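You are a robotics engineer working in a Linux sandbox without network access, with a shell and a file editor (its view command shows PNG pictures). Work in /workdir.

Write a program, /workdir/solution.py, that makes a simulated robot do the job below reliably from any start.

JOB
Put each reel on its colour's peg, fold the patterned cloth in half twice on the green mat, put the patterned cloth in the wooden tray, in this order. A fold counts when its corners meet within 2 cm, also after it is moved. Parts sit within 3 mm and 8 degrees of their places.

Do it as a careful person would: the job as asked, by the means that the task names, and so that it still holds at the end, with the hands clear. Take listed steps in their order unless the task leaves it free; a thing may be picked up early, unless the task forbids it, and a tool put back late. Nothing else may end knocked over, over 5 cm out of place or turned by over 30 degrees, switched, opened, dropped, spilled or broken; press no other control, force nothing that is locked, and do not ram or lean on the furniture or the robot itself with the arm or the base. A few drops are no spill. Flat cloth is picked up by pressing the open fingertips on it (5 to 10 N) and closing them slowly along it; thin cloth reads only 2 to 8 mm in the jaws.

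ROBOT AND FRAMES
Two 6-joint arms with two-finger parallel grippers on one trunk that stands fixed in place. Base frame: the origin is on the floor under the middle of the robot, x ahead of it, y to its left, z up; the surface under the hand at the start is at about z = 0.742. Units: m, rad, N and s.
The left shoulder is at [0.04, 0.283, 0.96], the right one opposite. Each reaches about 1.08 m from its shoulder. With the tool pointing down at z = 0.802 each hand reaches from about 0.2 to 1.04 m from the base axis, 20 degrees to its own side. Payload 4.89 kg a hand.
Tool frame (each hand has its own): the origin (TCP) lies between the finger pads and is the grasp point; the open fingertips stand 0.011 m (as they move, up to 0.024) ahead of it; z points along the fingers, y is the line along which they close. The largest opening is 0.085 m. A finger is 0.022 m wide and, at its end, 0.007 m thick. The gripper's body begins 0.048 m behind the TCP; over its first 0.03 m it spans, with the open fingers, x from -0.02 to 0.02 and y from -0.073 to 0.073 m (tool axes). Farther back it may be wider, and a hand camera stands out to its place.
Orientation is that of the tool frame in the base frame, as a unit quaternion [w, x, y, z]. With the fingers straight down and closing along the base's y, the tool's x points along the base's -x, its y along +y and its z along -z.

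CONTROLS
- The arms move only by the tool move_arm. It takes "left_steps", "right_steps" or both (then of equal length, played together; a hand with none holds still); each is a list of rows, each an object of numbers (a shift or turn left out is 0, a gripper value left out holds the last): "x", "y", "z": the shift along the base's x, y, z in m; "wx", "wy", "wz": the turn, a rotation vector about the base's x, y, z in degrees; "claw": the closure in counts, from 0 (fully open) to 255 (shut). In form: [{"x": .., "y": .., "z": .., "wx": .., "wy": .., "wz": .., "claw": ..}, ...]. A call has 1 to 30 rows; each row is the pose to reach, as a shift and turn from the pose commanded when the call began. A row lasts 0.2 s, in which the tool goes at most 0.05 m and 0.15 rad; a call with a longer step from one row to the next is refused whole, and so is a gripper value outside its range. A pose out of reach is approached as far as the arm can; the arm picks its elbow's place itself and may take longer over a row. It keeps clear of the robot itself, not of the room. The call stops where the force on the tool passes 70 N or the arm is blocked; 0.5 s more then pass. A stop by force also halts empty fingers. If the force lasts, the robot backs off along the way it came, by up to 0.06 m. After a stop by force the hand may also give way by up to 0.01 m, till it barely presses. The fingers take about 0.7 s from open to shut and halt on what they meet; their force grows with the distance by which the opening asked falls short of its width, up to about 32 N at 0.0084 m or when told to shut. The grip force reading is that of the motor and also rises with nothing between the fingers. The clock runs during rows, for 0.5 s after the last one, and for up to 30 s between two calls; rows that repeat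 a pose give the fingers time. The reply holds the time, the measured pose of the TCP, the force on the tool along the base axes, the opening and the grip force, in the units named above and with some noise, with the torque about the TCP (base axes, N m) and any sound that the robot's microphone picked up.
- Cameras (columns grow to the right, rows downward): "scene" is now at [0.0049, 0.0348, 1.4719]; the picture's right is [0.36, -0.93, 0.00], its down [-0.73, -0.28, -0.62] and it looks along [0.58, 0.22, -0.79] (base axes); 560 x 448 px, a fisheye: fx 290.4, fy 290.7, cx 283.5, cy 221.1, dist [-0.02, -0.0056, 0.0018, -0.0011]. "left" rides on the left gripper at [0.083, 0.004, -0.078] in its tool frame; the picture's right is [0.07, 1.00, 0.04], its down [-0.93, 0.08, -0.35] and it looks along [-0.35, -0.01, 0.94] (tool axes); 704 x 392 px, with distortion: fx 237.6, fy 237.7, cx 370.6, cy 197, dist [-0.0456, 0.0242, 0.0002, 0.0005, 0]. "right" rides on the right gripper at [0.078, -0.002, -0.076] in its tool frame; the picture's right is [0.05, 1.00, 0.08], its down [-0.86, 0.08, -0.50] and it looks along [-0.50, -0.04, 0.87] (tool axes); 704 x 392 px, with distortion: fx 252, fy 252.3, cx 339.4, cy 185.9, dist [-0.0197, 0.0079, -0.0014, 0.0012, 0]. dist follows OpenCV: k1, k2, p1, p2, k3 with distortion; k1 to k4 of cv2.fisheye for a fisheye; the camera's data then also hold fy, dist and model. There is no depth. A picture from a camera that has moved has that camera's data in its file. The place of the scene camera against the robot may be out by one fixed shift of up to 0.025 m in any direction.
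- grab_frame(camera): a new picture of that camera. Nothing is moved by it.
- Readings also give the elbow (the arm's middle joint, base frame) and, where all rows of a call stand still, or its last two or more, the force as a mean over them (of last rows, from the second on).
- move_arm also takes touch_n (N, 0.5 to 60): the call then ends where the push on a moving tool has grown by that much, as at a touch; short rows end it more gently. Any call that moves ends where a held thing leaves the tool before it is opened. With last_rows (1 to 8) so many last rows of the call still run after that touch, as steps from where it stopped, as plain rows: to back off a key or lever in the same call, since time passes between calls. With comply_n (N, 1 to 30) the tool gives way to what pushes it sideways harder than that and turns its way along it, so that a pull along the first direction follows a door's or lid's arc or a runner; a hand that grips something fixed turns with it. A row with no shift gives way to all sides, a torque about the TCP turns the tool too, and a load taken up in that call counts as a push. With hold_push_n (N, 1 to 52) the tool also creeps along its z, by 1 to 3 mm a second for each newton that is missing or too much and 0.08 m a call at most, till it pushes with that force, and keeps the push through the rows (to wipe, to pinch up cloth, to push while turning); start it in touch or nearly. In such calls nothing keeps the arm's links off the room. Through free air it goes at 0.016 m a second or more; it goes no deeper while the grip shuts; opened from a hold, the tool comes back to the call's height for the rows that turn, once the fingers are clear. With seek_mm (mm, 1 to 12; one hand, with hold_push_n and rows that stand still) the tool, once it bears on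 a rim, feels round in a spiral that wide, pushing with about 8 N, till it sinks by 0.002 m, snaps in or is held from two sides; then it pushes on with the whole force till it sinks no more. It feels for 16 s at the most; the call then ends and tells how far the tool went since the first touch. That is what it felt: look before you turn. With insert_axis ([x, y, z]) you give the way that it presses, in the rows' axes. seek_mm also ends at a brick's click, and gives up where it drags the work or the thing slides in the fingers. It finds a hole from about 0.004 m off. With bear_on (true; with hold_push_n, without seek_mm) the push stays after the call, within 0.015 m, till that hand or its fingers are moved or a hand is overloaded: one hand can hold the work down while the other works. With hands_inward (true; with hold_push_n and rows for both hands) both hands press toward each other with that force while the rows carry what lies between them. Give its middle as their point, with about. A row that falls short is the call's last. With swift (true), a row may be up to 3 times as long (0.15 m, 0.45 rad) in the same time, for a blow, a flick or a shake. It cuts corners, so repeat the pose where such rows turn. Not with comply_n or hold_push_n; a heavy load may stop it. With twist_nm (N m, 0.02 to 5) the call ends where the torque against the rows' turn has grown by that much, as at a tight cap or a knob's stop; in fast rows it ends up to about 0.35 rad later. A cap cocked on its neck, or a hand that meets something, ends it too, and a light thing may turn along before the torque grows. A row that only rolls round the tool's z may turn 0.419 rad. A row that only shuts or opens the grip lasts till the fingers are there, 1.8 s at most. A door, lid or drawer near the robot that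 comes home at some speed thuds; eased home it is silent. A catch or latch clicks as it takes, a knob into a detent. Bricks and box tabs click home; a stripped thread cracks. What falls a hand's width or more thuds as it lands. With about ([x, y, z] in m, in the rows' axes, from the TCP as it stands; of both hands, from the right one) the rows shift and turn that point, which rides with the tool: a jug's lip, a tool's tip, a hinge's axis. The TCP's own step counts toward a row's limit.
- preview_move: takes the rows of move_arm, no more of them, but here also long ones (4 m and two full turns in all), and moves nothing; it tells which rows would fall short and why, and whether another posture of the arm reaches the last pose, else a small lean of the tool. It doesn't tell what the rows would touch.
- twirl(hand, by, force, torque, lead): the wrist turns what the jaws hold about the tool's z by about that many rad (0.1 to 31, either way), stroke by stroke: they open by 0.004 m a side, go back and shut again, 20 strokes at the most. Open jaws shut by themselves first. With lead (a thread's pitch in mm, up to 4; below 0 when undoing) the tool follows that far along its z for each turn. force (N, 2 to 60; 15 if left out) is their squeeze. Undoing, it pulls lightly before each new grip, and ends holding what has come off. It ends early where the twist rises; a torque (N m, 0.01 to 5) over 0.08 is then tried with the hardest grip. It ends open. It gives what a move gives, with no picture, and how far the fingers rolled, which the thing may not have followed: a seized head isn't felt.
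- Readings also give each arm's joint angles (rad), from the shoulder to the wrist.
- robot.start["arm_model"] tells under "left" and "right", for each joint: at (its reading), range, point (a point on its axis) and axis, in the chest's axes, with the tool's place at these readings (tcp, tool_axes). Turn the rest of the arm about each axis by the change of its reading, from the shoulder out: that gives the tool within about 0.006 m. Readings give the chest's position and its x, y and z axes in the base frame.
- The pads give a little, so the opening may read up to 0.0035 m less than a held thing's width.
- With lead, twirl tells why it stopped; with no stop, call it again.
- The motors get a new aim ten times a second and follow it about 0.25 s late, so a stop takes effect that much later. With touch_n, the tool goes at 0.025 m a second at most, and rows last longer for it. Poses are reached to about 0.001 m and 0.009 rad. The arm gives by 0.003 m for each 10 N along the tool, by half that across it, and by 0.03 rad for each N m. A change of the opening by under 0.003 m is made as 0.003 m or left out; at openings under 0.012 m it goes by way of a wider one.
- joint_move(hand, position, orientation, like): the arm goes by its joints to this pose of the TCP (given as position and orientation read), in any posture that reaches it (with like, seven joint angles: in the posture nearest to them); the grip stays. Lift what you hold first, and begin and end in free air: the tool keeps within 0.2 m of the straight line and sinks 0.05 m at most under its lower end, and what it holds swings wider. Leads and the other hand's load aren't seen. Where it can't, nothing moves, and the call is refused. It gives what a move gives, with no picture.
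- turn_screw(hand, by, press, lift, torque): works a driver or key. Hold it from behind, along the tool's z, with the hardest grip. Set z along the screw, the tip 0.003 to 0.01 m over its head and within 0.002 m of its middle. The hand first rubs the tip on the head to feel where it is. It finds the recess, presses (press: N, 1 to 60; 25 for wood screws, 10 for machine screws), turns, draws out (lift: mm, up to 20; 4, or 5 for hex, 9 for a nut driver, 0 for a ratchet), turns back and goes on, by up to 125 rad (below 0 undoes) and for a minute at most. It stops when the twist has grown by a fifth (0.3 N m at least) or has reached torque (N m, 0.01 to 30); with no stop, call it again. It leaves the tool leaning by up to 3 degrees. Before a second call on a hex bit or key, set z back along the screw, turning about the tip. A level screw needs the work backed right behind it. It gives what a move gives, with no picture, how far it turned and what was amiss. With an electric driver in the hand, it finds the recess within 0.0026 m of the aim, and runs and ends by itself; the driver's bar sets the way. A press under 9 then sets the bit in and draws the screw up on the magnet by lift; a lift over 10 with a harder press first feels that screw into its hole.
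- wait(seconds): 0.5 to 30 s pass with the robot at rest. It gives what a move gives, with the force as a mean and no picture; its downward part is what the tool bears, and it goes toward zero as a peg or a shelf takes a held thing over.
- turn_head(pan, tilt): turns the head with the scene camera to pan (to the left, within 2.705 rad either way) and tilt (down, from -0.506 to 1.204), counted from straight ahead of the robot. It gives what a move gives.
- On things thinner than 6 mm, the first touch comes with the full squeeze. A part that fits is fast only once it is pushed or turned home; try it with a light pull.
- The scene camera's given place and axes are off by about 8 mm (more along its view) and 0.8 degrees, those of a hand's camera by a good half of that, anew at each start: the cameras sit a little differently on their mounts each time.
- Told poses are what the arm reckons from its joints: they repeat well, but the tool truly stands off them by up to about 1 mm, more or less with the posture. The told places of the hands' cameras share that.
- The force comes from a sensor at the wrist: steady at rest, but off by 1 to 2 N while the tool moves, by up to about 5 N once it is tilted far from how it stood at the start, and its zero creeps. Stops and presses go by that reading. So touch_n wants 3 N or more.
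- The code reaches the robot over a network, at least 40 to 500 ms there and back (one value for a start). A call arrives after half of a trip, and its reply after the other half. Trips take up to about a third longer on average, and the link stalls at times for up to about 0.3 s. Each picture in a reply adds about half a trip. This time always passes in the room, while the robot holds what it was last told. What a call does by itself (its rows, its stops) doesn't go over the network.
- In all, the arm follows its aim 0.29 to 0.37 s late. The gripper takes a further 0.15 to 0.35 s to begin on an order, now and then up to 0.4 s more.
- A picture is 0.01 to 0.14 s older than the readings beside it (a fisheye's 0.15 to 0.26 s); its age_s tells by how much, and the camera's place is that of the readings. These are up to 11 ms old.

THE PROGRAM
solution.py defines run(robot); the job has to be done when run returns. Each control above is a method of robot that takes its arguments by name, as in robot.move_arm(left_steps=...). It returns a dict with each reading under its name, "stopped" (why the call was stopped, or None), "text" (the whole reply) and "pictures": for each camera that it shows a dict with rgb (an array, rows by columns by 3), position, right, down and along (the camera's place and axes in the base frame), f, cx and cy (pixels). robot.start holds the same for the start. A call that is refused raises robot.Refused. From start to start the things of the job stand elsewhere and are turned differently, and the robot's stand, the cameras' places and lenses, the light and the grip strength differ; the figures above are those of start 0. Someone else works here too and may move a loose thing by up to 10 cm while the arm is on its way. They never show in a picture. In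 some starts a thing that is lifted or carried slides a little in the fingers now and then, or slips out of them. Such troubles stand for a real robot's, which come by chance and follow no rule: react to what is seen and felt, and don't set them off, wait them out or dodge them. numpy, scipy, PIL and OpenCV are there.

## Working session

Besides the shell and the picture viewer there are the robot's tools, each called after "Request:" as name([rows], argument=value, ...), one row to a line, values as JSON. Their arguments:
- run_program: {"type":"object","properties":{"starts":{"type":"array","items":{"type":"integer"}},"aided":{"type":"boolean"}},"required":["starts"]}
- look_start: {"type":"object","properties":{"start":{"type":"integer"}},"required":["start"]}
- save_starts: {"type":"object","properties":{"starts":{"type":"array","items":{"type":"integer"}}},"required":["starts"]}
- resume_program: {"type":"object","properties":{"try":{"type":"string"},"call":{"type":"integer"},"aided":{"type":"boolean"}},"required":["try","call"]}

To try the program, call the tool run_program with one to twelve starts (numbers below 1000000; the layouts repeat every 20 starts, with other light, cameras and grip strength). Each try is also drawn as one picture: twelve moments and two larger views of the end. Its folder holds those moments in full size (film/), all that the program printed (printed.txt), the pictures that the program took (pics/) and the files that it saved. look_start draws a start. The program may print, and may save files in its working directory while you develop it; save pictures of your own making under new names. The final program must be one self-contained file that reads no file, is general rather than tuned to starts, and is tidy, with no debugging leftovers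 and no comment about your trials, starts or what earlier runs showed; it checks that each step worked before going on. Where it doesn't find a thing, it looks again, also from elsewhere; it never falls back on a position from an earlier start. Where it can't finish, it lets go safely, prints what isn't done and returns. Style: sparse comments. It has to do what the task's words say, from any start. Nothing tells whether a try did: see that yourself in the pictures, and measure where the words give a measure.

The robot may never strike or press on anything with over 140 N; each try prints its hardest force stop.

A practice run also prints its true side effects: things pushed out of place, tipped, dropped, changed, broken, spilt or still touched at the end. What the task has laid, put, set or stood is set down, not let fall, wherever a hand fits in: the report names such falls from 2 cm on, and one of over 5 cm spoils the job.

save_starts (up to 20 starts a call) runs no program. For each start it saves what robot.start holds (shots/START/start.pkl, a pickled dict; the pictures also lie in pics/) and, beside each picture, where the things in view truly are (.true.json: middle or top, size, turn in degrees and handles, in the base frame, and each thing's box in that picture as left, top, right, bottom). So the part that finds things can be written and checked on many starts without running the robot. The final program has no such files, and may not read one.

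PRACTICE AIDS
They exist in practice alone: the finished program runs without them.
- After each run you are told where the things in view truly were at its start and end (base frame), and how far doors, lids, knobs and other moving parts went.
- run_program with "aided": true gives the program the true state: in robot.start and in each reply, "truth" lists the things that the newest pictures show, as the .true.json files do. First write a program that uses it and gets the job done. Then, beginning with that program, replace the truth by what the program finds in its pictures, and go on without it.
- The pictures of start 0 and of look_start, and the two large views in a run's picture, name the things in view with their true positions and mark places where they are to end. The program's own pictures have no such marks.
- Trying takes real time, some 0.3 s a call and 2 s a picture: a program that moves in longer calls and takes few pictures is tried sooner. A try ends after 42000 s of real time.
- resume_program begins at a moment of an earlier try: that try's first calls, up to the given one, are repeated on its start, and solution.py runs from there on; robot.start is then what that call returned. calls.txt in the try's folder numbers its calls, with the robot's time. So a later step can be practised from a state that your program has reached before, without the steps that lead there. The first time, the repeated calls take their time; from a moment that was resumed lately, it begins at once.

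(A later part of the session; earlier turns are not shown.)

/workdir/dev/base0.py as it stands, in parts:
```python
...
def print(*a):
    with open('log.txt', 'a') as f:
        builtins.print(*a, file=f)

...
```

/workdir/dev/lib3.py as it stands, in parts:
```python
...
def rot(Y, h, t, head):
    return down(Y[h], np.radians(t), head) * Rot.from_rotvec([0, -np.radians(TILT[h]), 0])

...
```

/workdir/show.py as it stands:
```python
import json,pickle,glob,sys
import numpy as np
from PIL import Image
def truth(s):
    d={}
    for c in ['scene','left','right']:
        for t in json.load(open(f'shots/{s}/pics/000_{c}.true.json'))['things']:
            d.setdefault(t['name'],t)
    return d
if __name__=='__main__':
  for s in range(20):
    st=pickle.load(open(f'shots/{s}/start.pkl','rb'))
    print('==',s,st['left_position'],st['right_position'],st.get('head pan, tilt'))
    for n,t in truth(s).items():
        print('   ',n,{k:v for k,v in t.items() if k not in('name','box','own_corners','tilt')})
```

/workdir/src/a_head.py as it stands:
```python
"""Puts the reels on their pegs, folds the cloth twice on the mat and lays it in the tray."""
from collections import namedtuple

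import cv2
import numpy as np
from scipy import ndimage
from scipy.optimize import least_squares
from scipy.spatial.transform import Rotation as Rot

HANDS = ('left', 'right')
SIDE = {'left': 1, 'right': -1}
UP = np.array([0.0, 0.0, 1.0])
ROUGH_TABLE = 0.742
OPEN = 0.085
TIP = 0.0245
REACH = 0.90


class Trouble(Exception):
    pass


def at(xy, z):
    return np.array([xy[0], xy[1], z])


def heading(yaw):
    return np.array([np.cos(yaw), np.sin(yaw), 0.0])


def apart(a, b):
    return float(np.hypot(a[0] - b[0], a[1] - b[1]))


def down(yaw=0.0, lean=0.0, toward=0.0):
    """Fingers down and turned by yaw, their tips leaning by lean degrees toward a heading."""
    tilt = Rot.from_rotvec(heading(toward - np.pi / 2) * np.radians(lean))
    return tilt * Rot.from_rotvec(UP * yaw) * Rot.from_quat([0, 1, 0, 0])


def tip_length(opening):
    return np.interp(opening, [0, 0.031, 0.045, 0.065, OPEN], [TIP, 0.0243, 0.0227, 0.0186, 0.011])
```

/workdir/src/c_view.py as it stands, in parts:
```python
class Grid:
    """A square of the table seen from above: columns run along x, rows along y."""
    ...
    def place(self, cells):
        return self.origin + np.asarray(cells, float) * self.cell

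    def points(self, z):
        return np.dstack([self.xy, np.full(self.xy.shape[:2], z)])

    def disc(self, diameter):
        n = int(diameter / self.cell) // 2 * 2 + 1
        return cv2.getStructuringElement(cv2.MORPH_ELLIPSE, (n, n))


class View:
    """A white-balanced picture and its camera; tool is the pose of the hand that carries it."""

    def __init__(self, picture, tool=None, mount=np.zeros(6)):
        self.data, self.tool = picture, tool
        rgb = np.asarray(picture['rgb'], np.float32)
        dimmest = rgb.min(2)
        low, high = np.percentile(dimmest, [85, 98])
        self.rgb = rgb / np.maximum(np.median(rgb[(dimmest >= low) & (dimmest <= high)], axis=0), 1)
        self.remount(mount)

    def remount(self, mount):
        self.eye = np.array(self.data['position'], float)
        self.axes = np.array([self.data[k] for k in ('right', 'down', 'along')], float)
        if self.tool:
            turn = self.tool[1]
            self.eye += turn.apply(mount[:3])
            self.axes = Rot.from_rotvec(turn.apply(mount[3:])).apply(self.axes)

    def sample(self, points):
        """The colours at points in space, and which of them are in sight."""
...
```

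View /tmp/m.png

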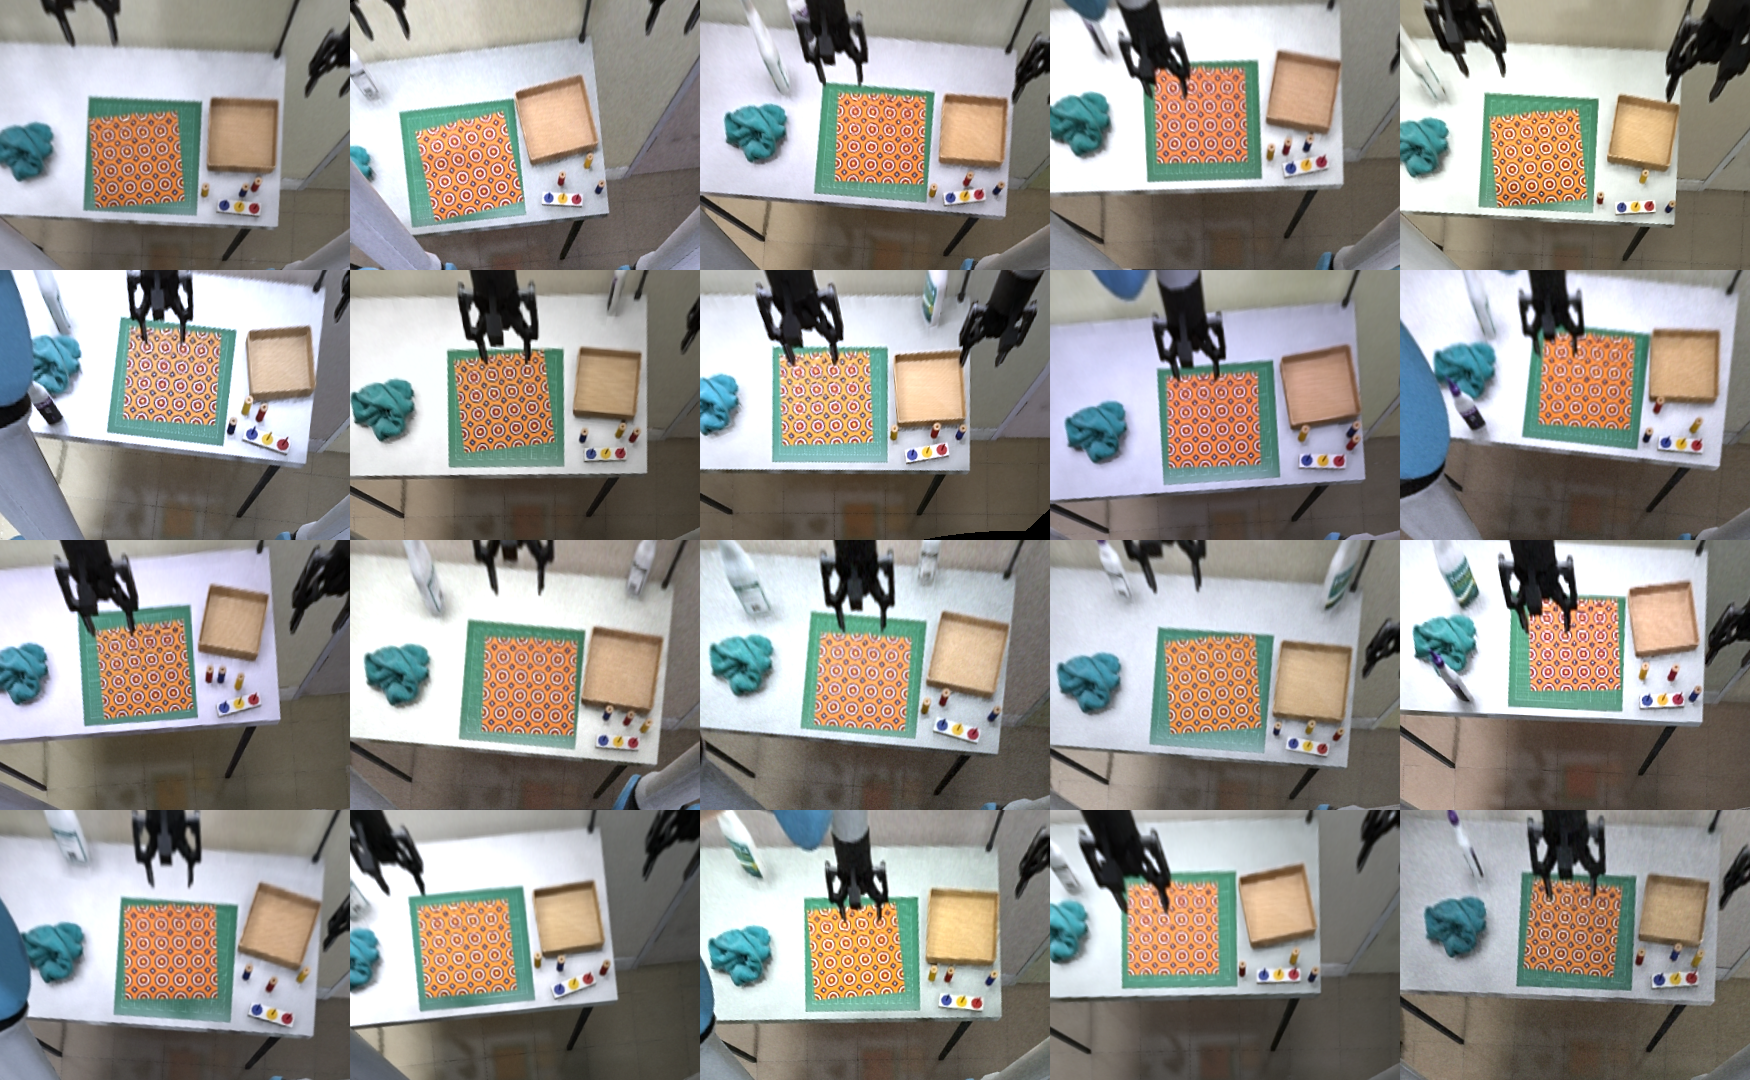

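```bash
cd /workdir && python3 -c "
import pickle
st=pickle.load(open('shots/0/start.pkl','rb'))
print([k for k in st]); print(st['arm_model']['right']); print(st['chest position'])
"; cat shots/0/pics/000_scene.true.json | tr -d ' \n' | cut -c1-1500
```

```text
['stopped', 'text', 't', 'left_position', 'left_orientation', 'left_wrist_force', 'left_wrist_torque', 'left_opening', 'left_gripper_force', 'left_joint angles', 'left_elbow', 'right_position', 'right_orientation', 'right_wrist_force', 'right_wrist_torque', 'right_opening', 'right_gripper_force', 'right_joint angles', 'right_elbow', 'chest position', 'chest axes', 'head pan, tilt', 'pictures', 'arm_model']
{'at': [-0.15813, 0.16389, 0.0, 1.76959, 1.934, 1.57027, -0.15708], 'range': [[-2.96706, 2.96706], [-1.65806, 1.95477], [0.0, 0.0], [0.03491, 2.86234], [-1.15192, 4.76475], [-2.96706, 2.96706], [-3.05433, 3.05433]], 'point': [[0.06, -0.42, 0.0], [0.0817, -0.2837, 0.0], [0.0817, -0.2837, 0.0], [0.1296, -0.424, 0.4193], [0.4915, -0.4817, 0.2802], [0.5115, -0.3563, 0.2802], [0.6103, -0.372, 0.1803]], 'axis': [[0.0, 0.0, 1.0], [0.1575, 0.9875, 0.0], [0.0, 0.0, 0.0], [0.1575, 0.9875, 0.0], [-0.1575, -0.9875, 0.0], [-0.9875, 0.1575, -0.0006], [0.0007, 0.0005, -1.0]], 'slides': [False, False, False, False, False, False, False], 'tcp': [0.6104, -0.372, 0.0383], 'tool_axes': [[-1.0, 0.0012, -0.0007], [0.0012, 1.0, 0.0005], [0.0007, 0.0005, -1.0]]}
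[-0.0001, -0.0002, 0.96]
{"time_s":0.0,"things":[{"name":"bluethreadreel","centre":[0.511,-0.238,0.764],"size":[0.029,0.029,0.043],"yaw":43.0,"tilt":0,"foot_top_z":[0.742,0.785],"box":[416,260,430,275]},{"name":"yellowthreadreel","centre":[0.513,-0.086,0.764],"size":[0.029,0.029,0.043],"yaw":-180.0,"tilt":0,"foot_top_z":[0.742,0.785],"box":[371,246,384,262]},{"name":"redthreadreel","centre":[0.533,-0.286,0.764],"size":[0.029,0.029,0.043],"yaw":-100.0,"tilt":0,"foot_top_z":[0.742,0.785],"box":[430,258,444,274]},{"name":"patternedcloth","centre":[0.649,0.188,0.745],"corners":[[0.455,0.352,0.744],[0.485,-0.006,0.744],[0.844,0.025,0.744],[0.814,0.38,0.744]],"top_z":0.751,"own_corners":[[0.844,0.025,0.744],[0.814,0.38,0.744],[0.455,0.352,0.744],[0.485,-0.006,0.744]],"lies_open":1.0,"box":[238,161,363,258]},{"name":"greenmat","top":[0.665,0.164,0.744],"size":[0.456,0.456],"yaw":87.0},{"name":"ordertray","top":[0.73,-0.232,0.748],"size":[0.255,0.255],"yaw":-92.0},{"name":"woodentray","centre":[0.73,-0.232,0.758],"size":[0.266,0.266,0.032],"yaw":-92.0,"tilt":0,"foot_top_z":[0.742,0.775],"box":[384,178,458,263]},{"name":"reelholder","centre":[0.453,-0.223,0.764],"size":[0.174,0.051,0.043],"yaw":-96.0,"tilt":0,"foot_top_z":[0.742,0.785],"box":[385,265,443,308]}]}
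```

```bash
cd /workdir && python3 - <<'EOF'
s=open('src/a_head.py').read()
s=s.replace("REACH = 0.90\n","\nAim = namedtuple('Aim', 'pos rot opening', defaults=(None, None, None))\nBox = namedtuple('Box', 'centre yaw size')\n")
s=s.replace("class Trouble(Exception):\n    pass\n","class Trouble(Exception):\n    pass\n\n\nclass Slipped(Trouble):\n    pass\n")
open('src/a_head.py','w').write(s)
EOF
cat > src/b_arms.py <<'EOF'

class Arms:
    """Straight moves of the two hands, and pictures from the cameras."""

    def __init__(self, robot):
        self.robot, self.reading = robot, robot.start
        self.aim = {hand: self.pose(hand) for hand in HANDS}
        self.mount = {hand: np.zeros(6) for hand in HANDS}

    def pose(self, hand):
        return Aim(np.array(self.reading[hand + '_position']),
                   Rot.from_quat(np.roll(self.reading[hand + '_orientation'], -1)))

    def opening(self, hand):
        return self.reading[hand + '_opening']

    @staticmethod
    def overreach(hand, aim):
        """The level shift by which an aim lies beyond the arm's easy reach."""
        wrist = aim.pos - aim.rot.apply(UP * 0.242) - (0.06, 0.42 * SIDE[hand], 0.96)
        limit = np.hypot(np.sqrt(0.80 ** 2 - wrist[2] ** 2) + 0.09, 0.127)
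        return at(wrist, 0) * max(0, 1 - limit / np.hypot(*wrist[:2]))

    def reachable(self, hand, aim):
        return aim._replace(pos=aim.pos - self.overreach(hand, aim))

    def move(self, *legs, **options):
        """Plays legs in one go; each is the hands' aims and the least number of rows to take."""
        paths = {hand: [self.aim[hand]] for hand in legs[0][0]}
        for aims, rows in legs:
            steps = {}
            for hand, aim in aims.items():
                last = paths[hand][-1]
                shift = np.zeros(3) if aim.pos is None else aim.pos - last.pos
                turn = np.zeros(3) if aim.rot is None else (aim.rot * last.rot.inv()).as_rotvec()
                rows = int(np.ceil(max(rows, np.linalg.norm(shift) / 0.048, np.linalg.norm(turn) / 0.14)))
                steps[hand] = last, shift, turn
            for hand, (last, shift, turn) in steps.items():
                paths[hand] += [Aim(last.pos + shift * k, Rot.from_rotvec(turn * k) * last.rot, aims[hand].opening)
                                for k in np.arange(1, rows + 1) / rows]
        for first in range(1, len(paths[hand]), 30):
            part = {hand: path[first:first + 30] for hand, path in paths.items()}
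            rows = {hand + '_steps': [self.row(hand, aim) for aim in path] for hand, path in part.items()}
            self.reading = self.robot.move_arm(**rows, **options)
            stop, short = self.reading['stopped'], 'out of reach' in self.reading['text']
            for hand, path in part.items():
                self.aim[hand] = self.pose(hand) if stop or short or 'hold_push_n' in options else path[-1]
            if stop and 'left the tool' in stop:
                raise Slipped('something slipped out of the fingers')
            if short:
                raise Trouble('a pose is out of reach')
            if stop and not options:
                raise Trouble(stop)
            if stop:
                return True
        return False

    def row(self, hand, aim):
        base = self.aim[hand]
        change = [*(aim.pos - base.pos), *(aim.rot * base.rot.inv()).as_rotvec(degrees=True)]
        row = dict(zip(('x', 'y', 'z', 'wx', 'wy', 'wz'), map(float, change)))
        if aim.opening is not None:
            row['claw'] = float(np.clip(255 * (1 - aim.opening / OPEN), 0, 255))
        return row

    def go(self, hand, pos=None, rot=None, opening=None, rows=1, **options):
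        return self.move(({hand: Aim(pos, rot, opening)}, rows), **options)

    def travel(self, aims, clear):
        """Up to a clear height, across, and down to the aims."""
        def above(pos):
            return at(pos, max(pos[2], clear))
        self.move(({hand: Aim(above(self.aim[hand].pos)) for hand in aims}, 1),
                  ({hand: aim._replace(pos=above(aim.pos)) for hand, aim in aims.items()}, 1), (aims, 1))

    def look(self, camera):
        self.reading = self.robot.wait(seconds=0.5)
        picture = self.robot.grab_frame(camera=camera)['pictures'][camera]
        return View(picture, self.pose(camera), self.mount[camera]) if camera in HANDS else View(picture)

EOF
cat > src/d_see.py <<'EOF'

def excess(image, a, b):
    """By what share of the brightness the colour channel a exceeds b."""
    return (image[..., 'rgb'.index(a)] - image[..., 'rgb'.index(b)]) / (image.max(-1) + 0.05)


def opened(mask, kernel):
    return cv2.morphologyEx(np.uint8(mask), cv2.MORPH_OPEN, kernel) > 0


def closed(mask, kernel):
    return cv2.morphologyEx(np.uint8(mask), cv2.MORPH_CLOSE, kernel) > 0


def patches(mask, most=12):
    """The connected parts of a mask, largest first."""
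    labels, _ = ndimage.label(mask)
    return [labels == k + 1 for k in np.argsort(-np.bincount(labels.ravel())[1:])[:most]]


def box_axes(yaw):
    return np.array([heading(yaw)[:2], heading(yaw + np.pi / 2)[:2]])


def box_round(points):
    angle = np.radians(cv2.minAreaRect(np.float32(points * 1000))[2])
    yaw = (angle + np.pi / 4) % (np.pi / 2) - np.pi / 4
    local = points @ box_axes(yaw).T
    return Box((local.min(0) + local.max(0)) / 2 @ box_axes(yaw), yaw, np.ptp(local, axis=0))


def outside(box, points):
    """How far points lie outside a box; negative within it."""
    return (abs((points - box.centre) @ box_axes(box.yaw).T) - box.size / 2).max(-1)


def find_mat(image, grid):
    green = (excess(image, 'g', 'r') > 0.15) & (excess(image, 'g', 'b') > 0.2 * excess(image, 'g', 'r'))
    for patch in patches(opened(green, grid.disc(0.01)), 1):
        box = box_round(grid.xy[patch])
        if 0.3 < box.size.min() and box.size.max() < 1.15 * box.size.min():
            return box
    return None


def find_tray(image, grid, mat):
    wood = (excess(image, 'r', 'b') > 0.22) & (excess(image, 'r', 'g') > 0.08) & (outside(mat, grid.xy) > -0.01)
    for patch in patches(opened(ndimage.binary_fill_holes(wood), grid.disc(0.05))):
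        box = box_round(grid.xy[patch])
        filled = patch.sum() * grid.cell ** 2 / box.size.prod()
        if 0.19 < box.size.min() and box.size.max() < min(0.36, 1.15 * box.size.min()) and filled > 0.85:
            return box
    return None

EOF
cat > t1.py <<'EOF'
import pickle,glob
exec(''.join(open(f).read() for f in sorted(glob.glob('src/[a-d]_*.py'))))
from show import truth
for s in list(range(20))+[31,51,71,91,111,131,151]:
    st=pickle.load(open(f'shots/{s}/start.pkl','rb')); T=truth(s)
    v=View(st['pictures']['scene'])
    g=Grid((0.75,0.0),0.7,0.004)
    m=find_mat(v.sample(g.points(0.742))[0],g)
    t=m and find_tray(v.sample(g.points(0.772))[0],g,m)
    f=lambda b,n: b and (np.round((b.centre-T[n]['top'][:2])*1000), round((np.degrees(b.yaw)-T[n]['yaw']+45)%90-45,1), np.round((b.size-T[n]['size'][0])*1000))
    print(s,f(m,'green mat'),f(t,'order tray'))
EOF
python3 t1.py | sed 's/array//g; s/np.float64//g'
```

```text
0 (([23., 11.]), (0.5), ([-54.,  -7.])) (([-15.,  19.]), (-0.3), ([23.,  6.]))
1 (([20., 16.]), (1.7), ([-7.,  6.])) (([ 6., 17.]), (1.0), ([29., 14.]))
2 (([ 1., 13.]), (0.4), ([-9., -8.])) (([-18.,  28.]), (0.4), ([19.,  4.]))
3 (([39., -6.]), (-0.2), ([17.,  6.])) (([17., -6.]), (-0.5), ([41.,  5.]))
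4 (([-32.,   2.]), (-0.0), ([1., 2.])) (([-50.,   6.]), (-0.6), ([37.,  9.]))
5 None None
6 (([ -5., -18.]), (0.7), ([13.,  7.])) (([-19., -19.]), (0.0), ([32., 12.]))
7 None None
8 None None
9 (([ 16., -21.]), (-0.3), ([4., 6.])) (([ -6., -19.]), (-0.4), ([36., 14.]))
10 None None
11 (([48., 11.]), (0.0), ([19., 14.])) (([28.,  5.]), (0.3), ([49., 13.]))
12 (([ 21., -32.]), (0.0), ([16., 11.])) (([  4., -33.]), (-0.2), ([42.,  9.]))
13 None None
14 None None
15 None None
16 (([-8., 26.]), (0.8), ([-26.,   3.])) (([-40.,  24.]), (0.5), ([24.,  7.]))
17 (([-12.,  19.]), (0.8), ([2., 6.])) (([-30.,  25.]), (0.8), ([29.,  7.]))
18 (([-11.,   6.]), (0.0), ([7., 8.])) (([-29.,   3.]), (-0.7), ([31., 14.]))
19 (([-9., -3.]), (0.4), ([11.,  4.])) (([-32.,   2.]), (-0.1), ([36.,  8.]))
31 (([ 21., -25.]), (-0.5), ([10., 11.])) (([ -1., -27.]), (-0.0), ([46., 14.]))
51 (([28., 11.]), (-0.2), ([ 7., 11.])) (([6., 8.]), (-0.0), ([45., 15.]))
71 (([10., 30.]), (-0.0), ([0., 2.])) (([-14.,  36.]), (-0.1), ([29.,  4.]))
91 (([ 8., -2.]), (0.2), ([-27.,   8.])) (([-33.,   2.]), (0.9), ([39.,  9.]))
111 (([ 13., -25.]), (1.9), ([-32.,  11.])) (([-16., -21.]), (0.6), ([47., 14.]))
131 (([11., -1.]), (0.0), ([-37.,   7.])) (([-28.,   1.]), (0.1), ([49., 17.]))
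151 (([28., -3.]), (-0.1), ([15.,  9.])) (([12., -3.]), (-0.5), ([47., 15.]))
```

```bash
cd /workdir && python3 - <<'EOF'
s=open('src/d_see.py').read()
i=s.index('def find_mat'); j=s.index('def find_tray')
s=s[:i]+'''def blurred(image, grid, sigma):
    return cv2.GaussianBlur(np.float32(image), (0, 0), sigma / grid.cell)


def find_cloth(image, grid):
    """The mask of the largest patch that is both warm in colour and patterned, or None."""
    warmth = blurred(excess(image, 'r', 'b'), grid, 0.0015)
    patterned = blurred(abs(warmth - blurred(warmth, grid, 0.008)), grid, 0.012) > 0.05
    warm = closed((excess(image, 'r', 'g') > 0.15) & (warmth > 0.2), grid.disc(0.035))
    for patch in patches(opened(warm & patterned, grid.disc(0.06)), 1):
        if patch.sum() * grid.cell ** 2 > 0.012:
            return patch
    return None


def find_mat(image, grid):
    cloth = find_cloth(image, grid)
    if cloth is None:
        return None
    green = (excess(image, 'g', 'r') > 0.15) & (excess(image, 'g', 'b') > 0.15 * excess(image, 'g', 'r'))
    for patch in patches(closed(opened(green, grid.disc(0.008)) | cloth, grid.disc(0.04))):
        box = box_round(grid.xy[patch])
        if (patch & cloth).any() and (patch & green).sum() > 0.15 * patch.sum() and np.ptp(box.size) < 0.12:
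            return box
    return None


'''+s[j:]
open('src/d_see.py','w').write(s)
EOF
cat >> t1.py <<'EOF'
    im=v.sample(g.points(0.742))[0]
    warmth = blurred(excess(im, 'r', 'b'), g, 0.0015)
    p = blurred(abs(warmth - blurred(warmth, g, 0.008)), g, 0.012)
    print('    ',[np.percentile(p[np.linalg.norm(g.xy-c[:2],axis=-1)<r],[1,50,99]).round(3) for c,r in ((m.centre,0.1),(t.centre,0.08))])
EOF
python3 t1.py | sed 's/array//g; s/np.float64//g' | paste - -
```

```text
0 (([-0., 13.]), (0.7), ([-5., -4.])) (([-15.,  19.]), (-0.3), ([23.,  6.]))	     [([0.084, 0.112, 0.14 ]), ([0.003, 0.004, 0.009])]
1 (([13., 16.]), (1.4), ([10.,  6.])) (([ 6., 17.]), (1.0), ([29., 14.]))	     [([0.088, 0.114, 0.141]), ([0.004, 0.005, 0.011])]
2 (([ 0., 13.]), (0.2), ([-9., -7.])) (([-18.,  28.]), (0.4), ([19.,  4.]))	     [([0.092, 0.118, 0.149]), ([0.004, 0.005, 0.025])]
3 (([39., -6.]), (-0.2), ([17.,  6.])) (([17., -6.]), (-0.5), ([41.,  5.]))	     [([0.068, 0.096, 0.121]), ([0.004, 0.005, 0.019])]
4 (([-32.,   2.]), (-0.0), ([1., 2.])) (([-50.,   6.]), (-0.6), ([37.,  9.]))	     [([0.082, 0.111, 0.153]), ([0.003, 0.005, 0.034])]
5 None None	Traceback (most recent call last):
  File "/workdir/t1.py", line 15, in <module>
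    print('    ',[np.percentile(p[np.linalg.norm(g.xy-c[:2],axis=-1)<r],[1,50,99]).round(3) for c,r in ((m.centre,0.1),(t.centre,0.08))])
                                                                                                         ^^^^^^^^
AttributeError: 'NoneType' object has no attribute 'centre'
```

```bash
cd /workdir && cat > t2.py <<'EOF'
import pickle,glob
exec(''.join(open(f).read() for f in sorted(glob.glob('src/[a-d]_*.py'))))
from PIL import Image
ims=[]
for s in list(range(20))+[31,51,71,91,111,131,151]:
    st=pickle.load(open(f'shots/{s}/start.pkl','rb'))
    v=View(st['pictures']['scene'])
    g=Grid((0.75,0.0),0.7,0.004)
    image=v.sample(g.points(0.742))[0]
    if find_mat(image,g): continue
    print(s)
    c=find_cloth(image,g)
    green = (excess(image, 'g', 'r') > 0.15) & (excess(image, 'g', 'b') > 0.15 * excess(image, 'g', 'r'))
    o=np.clip(image*200,0,255).astype(np.uint8); o[green]=(0,255,0)
    if c is not None:o[c]=(255,0,0)
    ims.append(o.transpose(1,0,2)[::-1,::-1])
Image.fromarray(np.hstack(ims[:5])).save('/tmp/m.png')
EOF
python3 t2.py
```

```text
5
```

View /tmp/m.png

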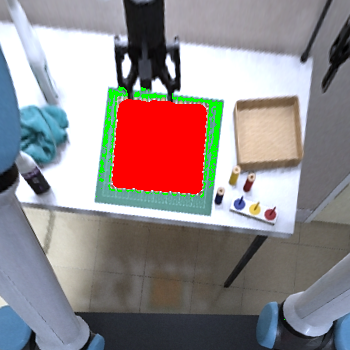

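```bash
cd /workdir && python3 - <<'EOF'
s=open('src/c_view.py').read()
i=s.index("    def __init__(self, picture"); j=s.index("    def remount")
s=s[:i]+'''    def __init__(self, picture, white, tool=None, mount=None):
        self.data, self.tool = picture, tool
        self.rgb = np.float32(picture['rgb']) / white
        self.remount(mount)

'''+s[j:]
s=s.replace("class View:",'''def white_of(picture):
    pixels = np.float32(picture['rgb']).reshape(-1, 3)
    pixels = pixels[pixels.max(1) < 248]
    dimmest = pixels.min(1)
    return np.median(pixels[dimmest >= np.percentile(dimmest, 90)], axis=0)


class View:''')
open('src/c_view.py','w').write(s)
s=open('src/d_see.py').read()
s=s.replace("(excess(image, 'g', 'b') > 0.15 * excess(image, 'g', 'r'))","(excess(image, 'g', 'b') > 0)")
s+='''
def match_patches(first, second, both, half=20, search=22):
    """Pairs of cells that show the same spot in two top views."""
    span = half + search
    usable = cv2.erode(np.uint8(both), np.ones((2 * span + 1,) * 2), borderValue=0)
    pairs = []
    for row, col in np.argwhere(usable[::30, ::30]) * 30:
        patch = first[row - half:row + half + 1, col - half:col + half + 1]
        area = second[row - span:row + span + 1, col - span:col + span + 1]
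        score = cv2.matchTemplate(area, patch, cv2.TM_CCOEFF_NORMED)
        _, best, _, (x, y) = cv2.minMaxLoc(score)
        if best > 0.8 and 0 < x < 2 * search and 0 < y < 2 * search:
            fine = [(a - c) / (2 * (a - 2 * b + c)) for a, b, c in (score[y, x - 1:x + 2], score[y - 1:y + 2, x])]
            pairs.append([(col, row), (col + x + fine[0] - search, row + y + fine[1] - search)])
    return np.reshape(pairs, (-1, 2, 2))


def fit_mount(views, centre):
    """The camera's error on its mount and the height of the flat cloth that make all views agree."""
    grid = Grid(centre, 0.21, 0.001)
    state = np.append(np.zeros(6), ROUGH_TABLE)

    def misfit(trial, links):
        for view in views:
            view.remount(trial[:6])
        gaps = [np.subtract(*[view.shift(view.eye + rays @ view.axes, trial[6])[:, :2] for view, rays in link])
                for link in links]
        return np.append(np.concatenate(gaps), trial[:6] * 0.03)

    for _ in range(2):
        images, seen = zip(*[view.sample(grid.points(state[6])) for view in views])
        cloth = [closed(excess(image, 'r', 'g') > 0.15, grid.disc(0.03)) & sight for image, sight in zip(images, seen)]
        greys = [blurred(image[..., 1], grid, 0.001) for image in images]
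        links = []
        for i, j in combinations(range(len(views)), 2):
            spots = np.insert(grid.place(match_patches(greys[i], greys[j], cloth[i] & cloth[j])), 2, state[6], axis=2)
            links.append([(views[k], (spots[:, n] - views[k].eye) @ views[k].axes.T) for n, k in enumerate((i, j))])
        if sum(len(link[0][1]) > 4 for link in links) < 0.8 * len(links):
            return None
        fit = least_squares(misfit, state, args=(links,), loss='soft_l1', f_scale=0.0005, x_scale=0.01)
        state = fit.x
        error = np.percentile(abs(misfit(state, links)), 80)
    return state if error < 0.0015 else None

'''
open('src/d_see.py','w').write(s)
s=open('src/a_head.py').read()
s=s.replace("from collections import namedtuple\n","from collections import namedtuple\nfrom itertools import combinations, product\n")
open('src/a_head.py','w').write(s)
s=open('src/b_arms.py').read()
s=s.replace("        self.mount = {hand: np.zeros(6) for hand in HANDS}\n","""        self.mount = {hand: np.zeros(6) for hand in HANDS}
        self.white = {camera: white_of(picture) for camera, picture in robot.start['pictures'].items()}
""")
s=s.replace("        return View(picture, self.pose(camera), self.mount[camera]) if camera in HANDS else View(picture)\n","""        tool = self.pose(camera) if camera in HANDS else None
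        return View(picture, self.white[camera], tool, self.mount.get(camera))
""")
open('src/b_arms.py','w').write(s)
EOF
sed -i "s/View(st\['pictures'\]\['scene'\])/View(st['pictures']['scene'],white_of(st['pictures']['scene']))/" t1.py t2.py
python3 t1.py | sed 's/array//g; s/np.float64//g' | paste - - | tr -d '()' | tr -s ' '
cat > dev/dbg.py <<'EOF'


import builtins, pickle, time
def print(*a):
    with open('log.txt', 'a') as f:
        builtins.print(*a, file=f)
TRUE = {}
def note(r):
    t = r.get('truth') or []
    if isinstance(t, dict): t = t.get('things', t)
    TRUE.update({x['name']: x for x in t})
def mm(a): return np.round(np.array(a) * 1000, 1).tolist()
SHOTS = []
class Spy:
    def __init__(s, robot):
        s.r = robot; note(robot.start)
    def __getattr__(s, k):
        f = getattr(s.r, k)
        if k not in ('move_arm', 'grab_frame', 'wait'): return f
        def g(**kw):
            r = f(**kw); note(r)
            if r['stopped'] and 'as much as was asked' not in r['stopped']: print('   STOP', r.get('t'), r['stopped'][:110])
            return r
        return g
_look = Arms.look
def look(self, camera):
    v = _look(self, camera)
    SHOTS.append(dict(cam=camera, data={k: x for k, x in v.data.items() if k != 'rgb'}, white=self.white[camera], mount=self.mount.get(camera),
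                      tool=v.tool and (v.tool.pos, v.tool.rot.as_quat()), true=dict(TRUE), png=cv2.imencode('.png', np.asarray(v.data['rgb'], np.uint8))[1]))
    pickle.dump(SHOTS[-1], open('shot%03d.pkl' % len(SHOTS), 'wb'))
    return v
Arms.look = look
EOF
cat > dev/f1.py <<'EOF'

def run(robot):
    arms = Arms(Spy(robot))
    v = View(robot.start['pictures']['scene'], arms.white['scene'])
    g = Grid((0.75, 0.0), 0.7, 0.004)
    mat = find_mat(v.sample(g.points(ROUGH_TABLE))[0], g)
    tray = find_tray(v.sample(g.points(ROUGH_TABLE + 0.02))[0], g, mat)
    clear = ROUGH_TABLE + 0.3
    for hand in HANDS:
        views = []
        for yaw, lean, height in ((0, 0, 0.3), (75, 0, 0.16), (0, 25, 0.18), (-20, -20, 0.16), (-90, 0, 0.22)):
            aim = arms.reachable(hand, Aim(at(mat.centre, ROUGH_TABLE + height), down(np.radians(yaw) * SIDE[hand], lean), OPEN))
            arms.travel({hand: aim}, 0 if views else clear)
            views.append(arms.look(hand))
        t0 = time.time()
        st = fit_mount(views, mat.centre)
        print(hand, st is not None and mm(st), TRUE['patterned cloth']['centre'][2], TRUE['green mat']['top'][2], time.time() - t0)
        arms.mount[hand] = st[:6]
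        if hand == 'left':
            arms.travel({hand: Aim(at(mat.centre + (-0.1, 0.4), clear + 0.03), down())}, clear)
    h = np.array(TRUE['reel holder']['centre']); z = st[6] - 0.004
    for p, yaw, height in ((tray.centre, 0, 0.3), (h + (0.08, 0, 0), 0, 0.25), (h + (0.04, 0.04, 0), 90, 0.14), (h + (0.04, -0.04, 0), -90, 0.14)):
        arms.travel({'right': arms.reachable('right', Aim(at(p, z + height), down(np.radians(yaw))))}, z + height)
        arms.look('right')
    print(arms.reading['t'])
EOF
cat src/[a-d]_*.py dev/dbg.py dev/f1.py > solution.py
```

```text
0 [-1., 13.], 0.5, [-4., -4.] [-15., 19.], -0.3, [26., 8.]	 [[0.078, 0.104, 0.129], [0.003, 0.004, 0.009]]
1 [13., 16.], 1.5, [12., 6.] [ 6., 17.], 1.0, [34., 15.]	 [[0.084, 0.109, 0.134], [0.004, 0.005, 0.011]]
2 [ 0., 13.], 0.2, [-9., -6.] [-19., 28.], 0.2, [23., 6.]	 [[0.085, 0.11 , 0.137], [0.003, 0.005, 0.023]]
3 [39., -6.], -0.3, [16., 5.] [17., -6.], -1.0, [42., 8.]	 [[0.064, 0.09 , 0.114], [0.003, 0.004, 0.017]]
4 [-32., 2.], -0.1, [-0., 0.] [-50., 5.], -0.6, [36., 10.]	 [[0.081, 0.11 , 0.151], [0.003, 0.005, 0.032]]
5 [ 35., -22.], -0.8, [22., 13.] [ 7., -28.], -0.6, [33., 22.]	 [[0.066, 0.1 , 0.13 ], [0.003, 0.004, 0.023]]
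6 [ -5., -18.], 0.7, [12., 7.] [-19., -19.], 0.0, [32., 11.]	 [[0.096, 0.123, 0.146], [0.003, 0.004, 0.032]]
7 [-5., 23.], 0.0, [ 8., -0.] [-33., 24.], -0.6, [40., 12.]	 [[0.078, 0.11 , 0.153], [0.003, 0.004, 0.032]]
8 [0., 4.], 0.7, [ 8., 12.] [-15., -0.], 2.3, [44., 30.]	 [[0.078, 0.104, 0.133], [0.003, 0.004, 0.018]]
9 [ 22., -21.], -0.3, [20., 9.] [ -5., -20.], 1.0, [34., 18.]	 [[0.065, 0.093, 0.122], [0.004, 0.006, 0.021]]
10 [ 18., -23.], -0.2, [ 3., -1.] [ 3., -17.], 0.8, [34., 6.]	 [[0.073, 0.102, 0.134], [0.003, 0.005, 0.031]]
11 [48., 10.], 0.1, [17., 13.] [28., 5.], 0.3, [49., 13.]	 [[0.076, 0.104, 0.128], [0.004, 0.006, 0.013]]
12 [ 21., -32.], 0.0, [15., 10.] [ 3., -32.], -0.3, [48., 12.]	 [[0.078, 0.104, 0.127], [0.006, 0.007, 0.017]]
13 [ 7., 12.], 0.9, [9., 7.] [-5., 12.], 0.7, [46., 14.]	 [[0.082, 0.106, 0.129], [0.003, 0.004, 0.007]]
14 [-4., 25.], 0.0, [4., 6.] [-31., 31.], -0.4, [27., 9.]	 [[0.08 , 0.106, 0.131], [0.003, 0.005, 0.023]]
15 [-0., 13.], 0.2, [13., 13.] [-12., 10.], -0.4, [34., 13.]	 [[0.08 , 0.099, 0.117], [0.002, 0.003, 0.01 ]]
16 [-22., 25.], 0.7, [16., 7.] [-41., 24.], 0.8, [30., 9.]	 [[0.07 , 0.099, 0.119], [0.002, 0.003, 0.018]]
17 [-4., 19.], 0.0, [12., -0.] [-29., 26.], 1.3, [30., 12.]	 [[0.081, 0.109, 0.137], [0.004, 0.005, 0.014]]
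18 [-12., 5.], -0.2, [9., 7.] [-30., 4.], -0.3, [30., 15.]	 [[0.056, 0.084, 0.111], [0.002, 0.003, 0.019]]
19 [-10., -2.], 0.8, [11., 6.] [-32., 2.], -0.1, [36., 8.]	 [[0.076, 0.102, 0.128], [0.005, 0.007, 0.033]]
31 [ 22., -25.], -0.5, [10., 11.] [ -3., -27.], 0.3, [50., 15.]	 [[0.088, 0.116, 0.149], [0.005, 0.006, 0.02 ]]
51 [26., 12.], -0.2, [10., 10.] [6., 8.], -0.0, [45., 15.]	 [[0.086, 0.112, 0.133], [0.003, 0.004, 0.007]]
71 [ 9., 30.], -0.0, [2., 2.] [-15., 37.], 0.1, [33., 5.]	 [[0.085, 0.111, 0.13 ], [0.003, 0.004, 0.013]]
91 [-5., -1.], 0.1, [-2., 7.] [-33., 2.], 0.6, [40., 11.]	 [[0.091, 0.112, 0.13 ], [0.003, 0.004, 0.009]]
111 [ -2., -24.], 0.3, [5., 2.] [-16., -21.], 0.5, [47., 15.]	 [[0.074, 0.099, 0.121], [0.003, 0.004, 0.009]]
131 [-9., 1.], 0.0, [3., 7.] [-26., 1.], -0.1, [47., 16.]	 [[0.091, 0.113, 0.135], [0.003, 0.003, 0.008]]
151 [27., -3.], -0.0, [12., 8.] [11., -3.], -0.2, [53., 18.]	 [[0.078, 0.104, 0.128], [0.003, 0.004, 0.011]]
```

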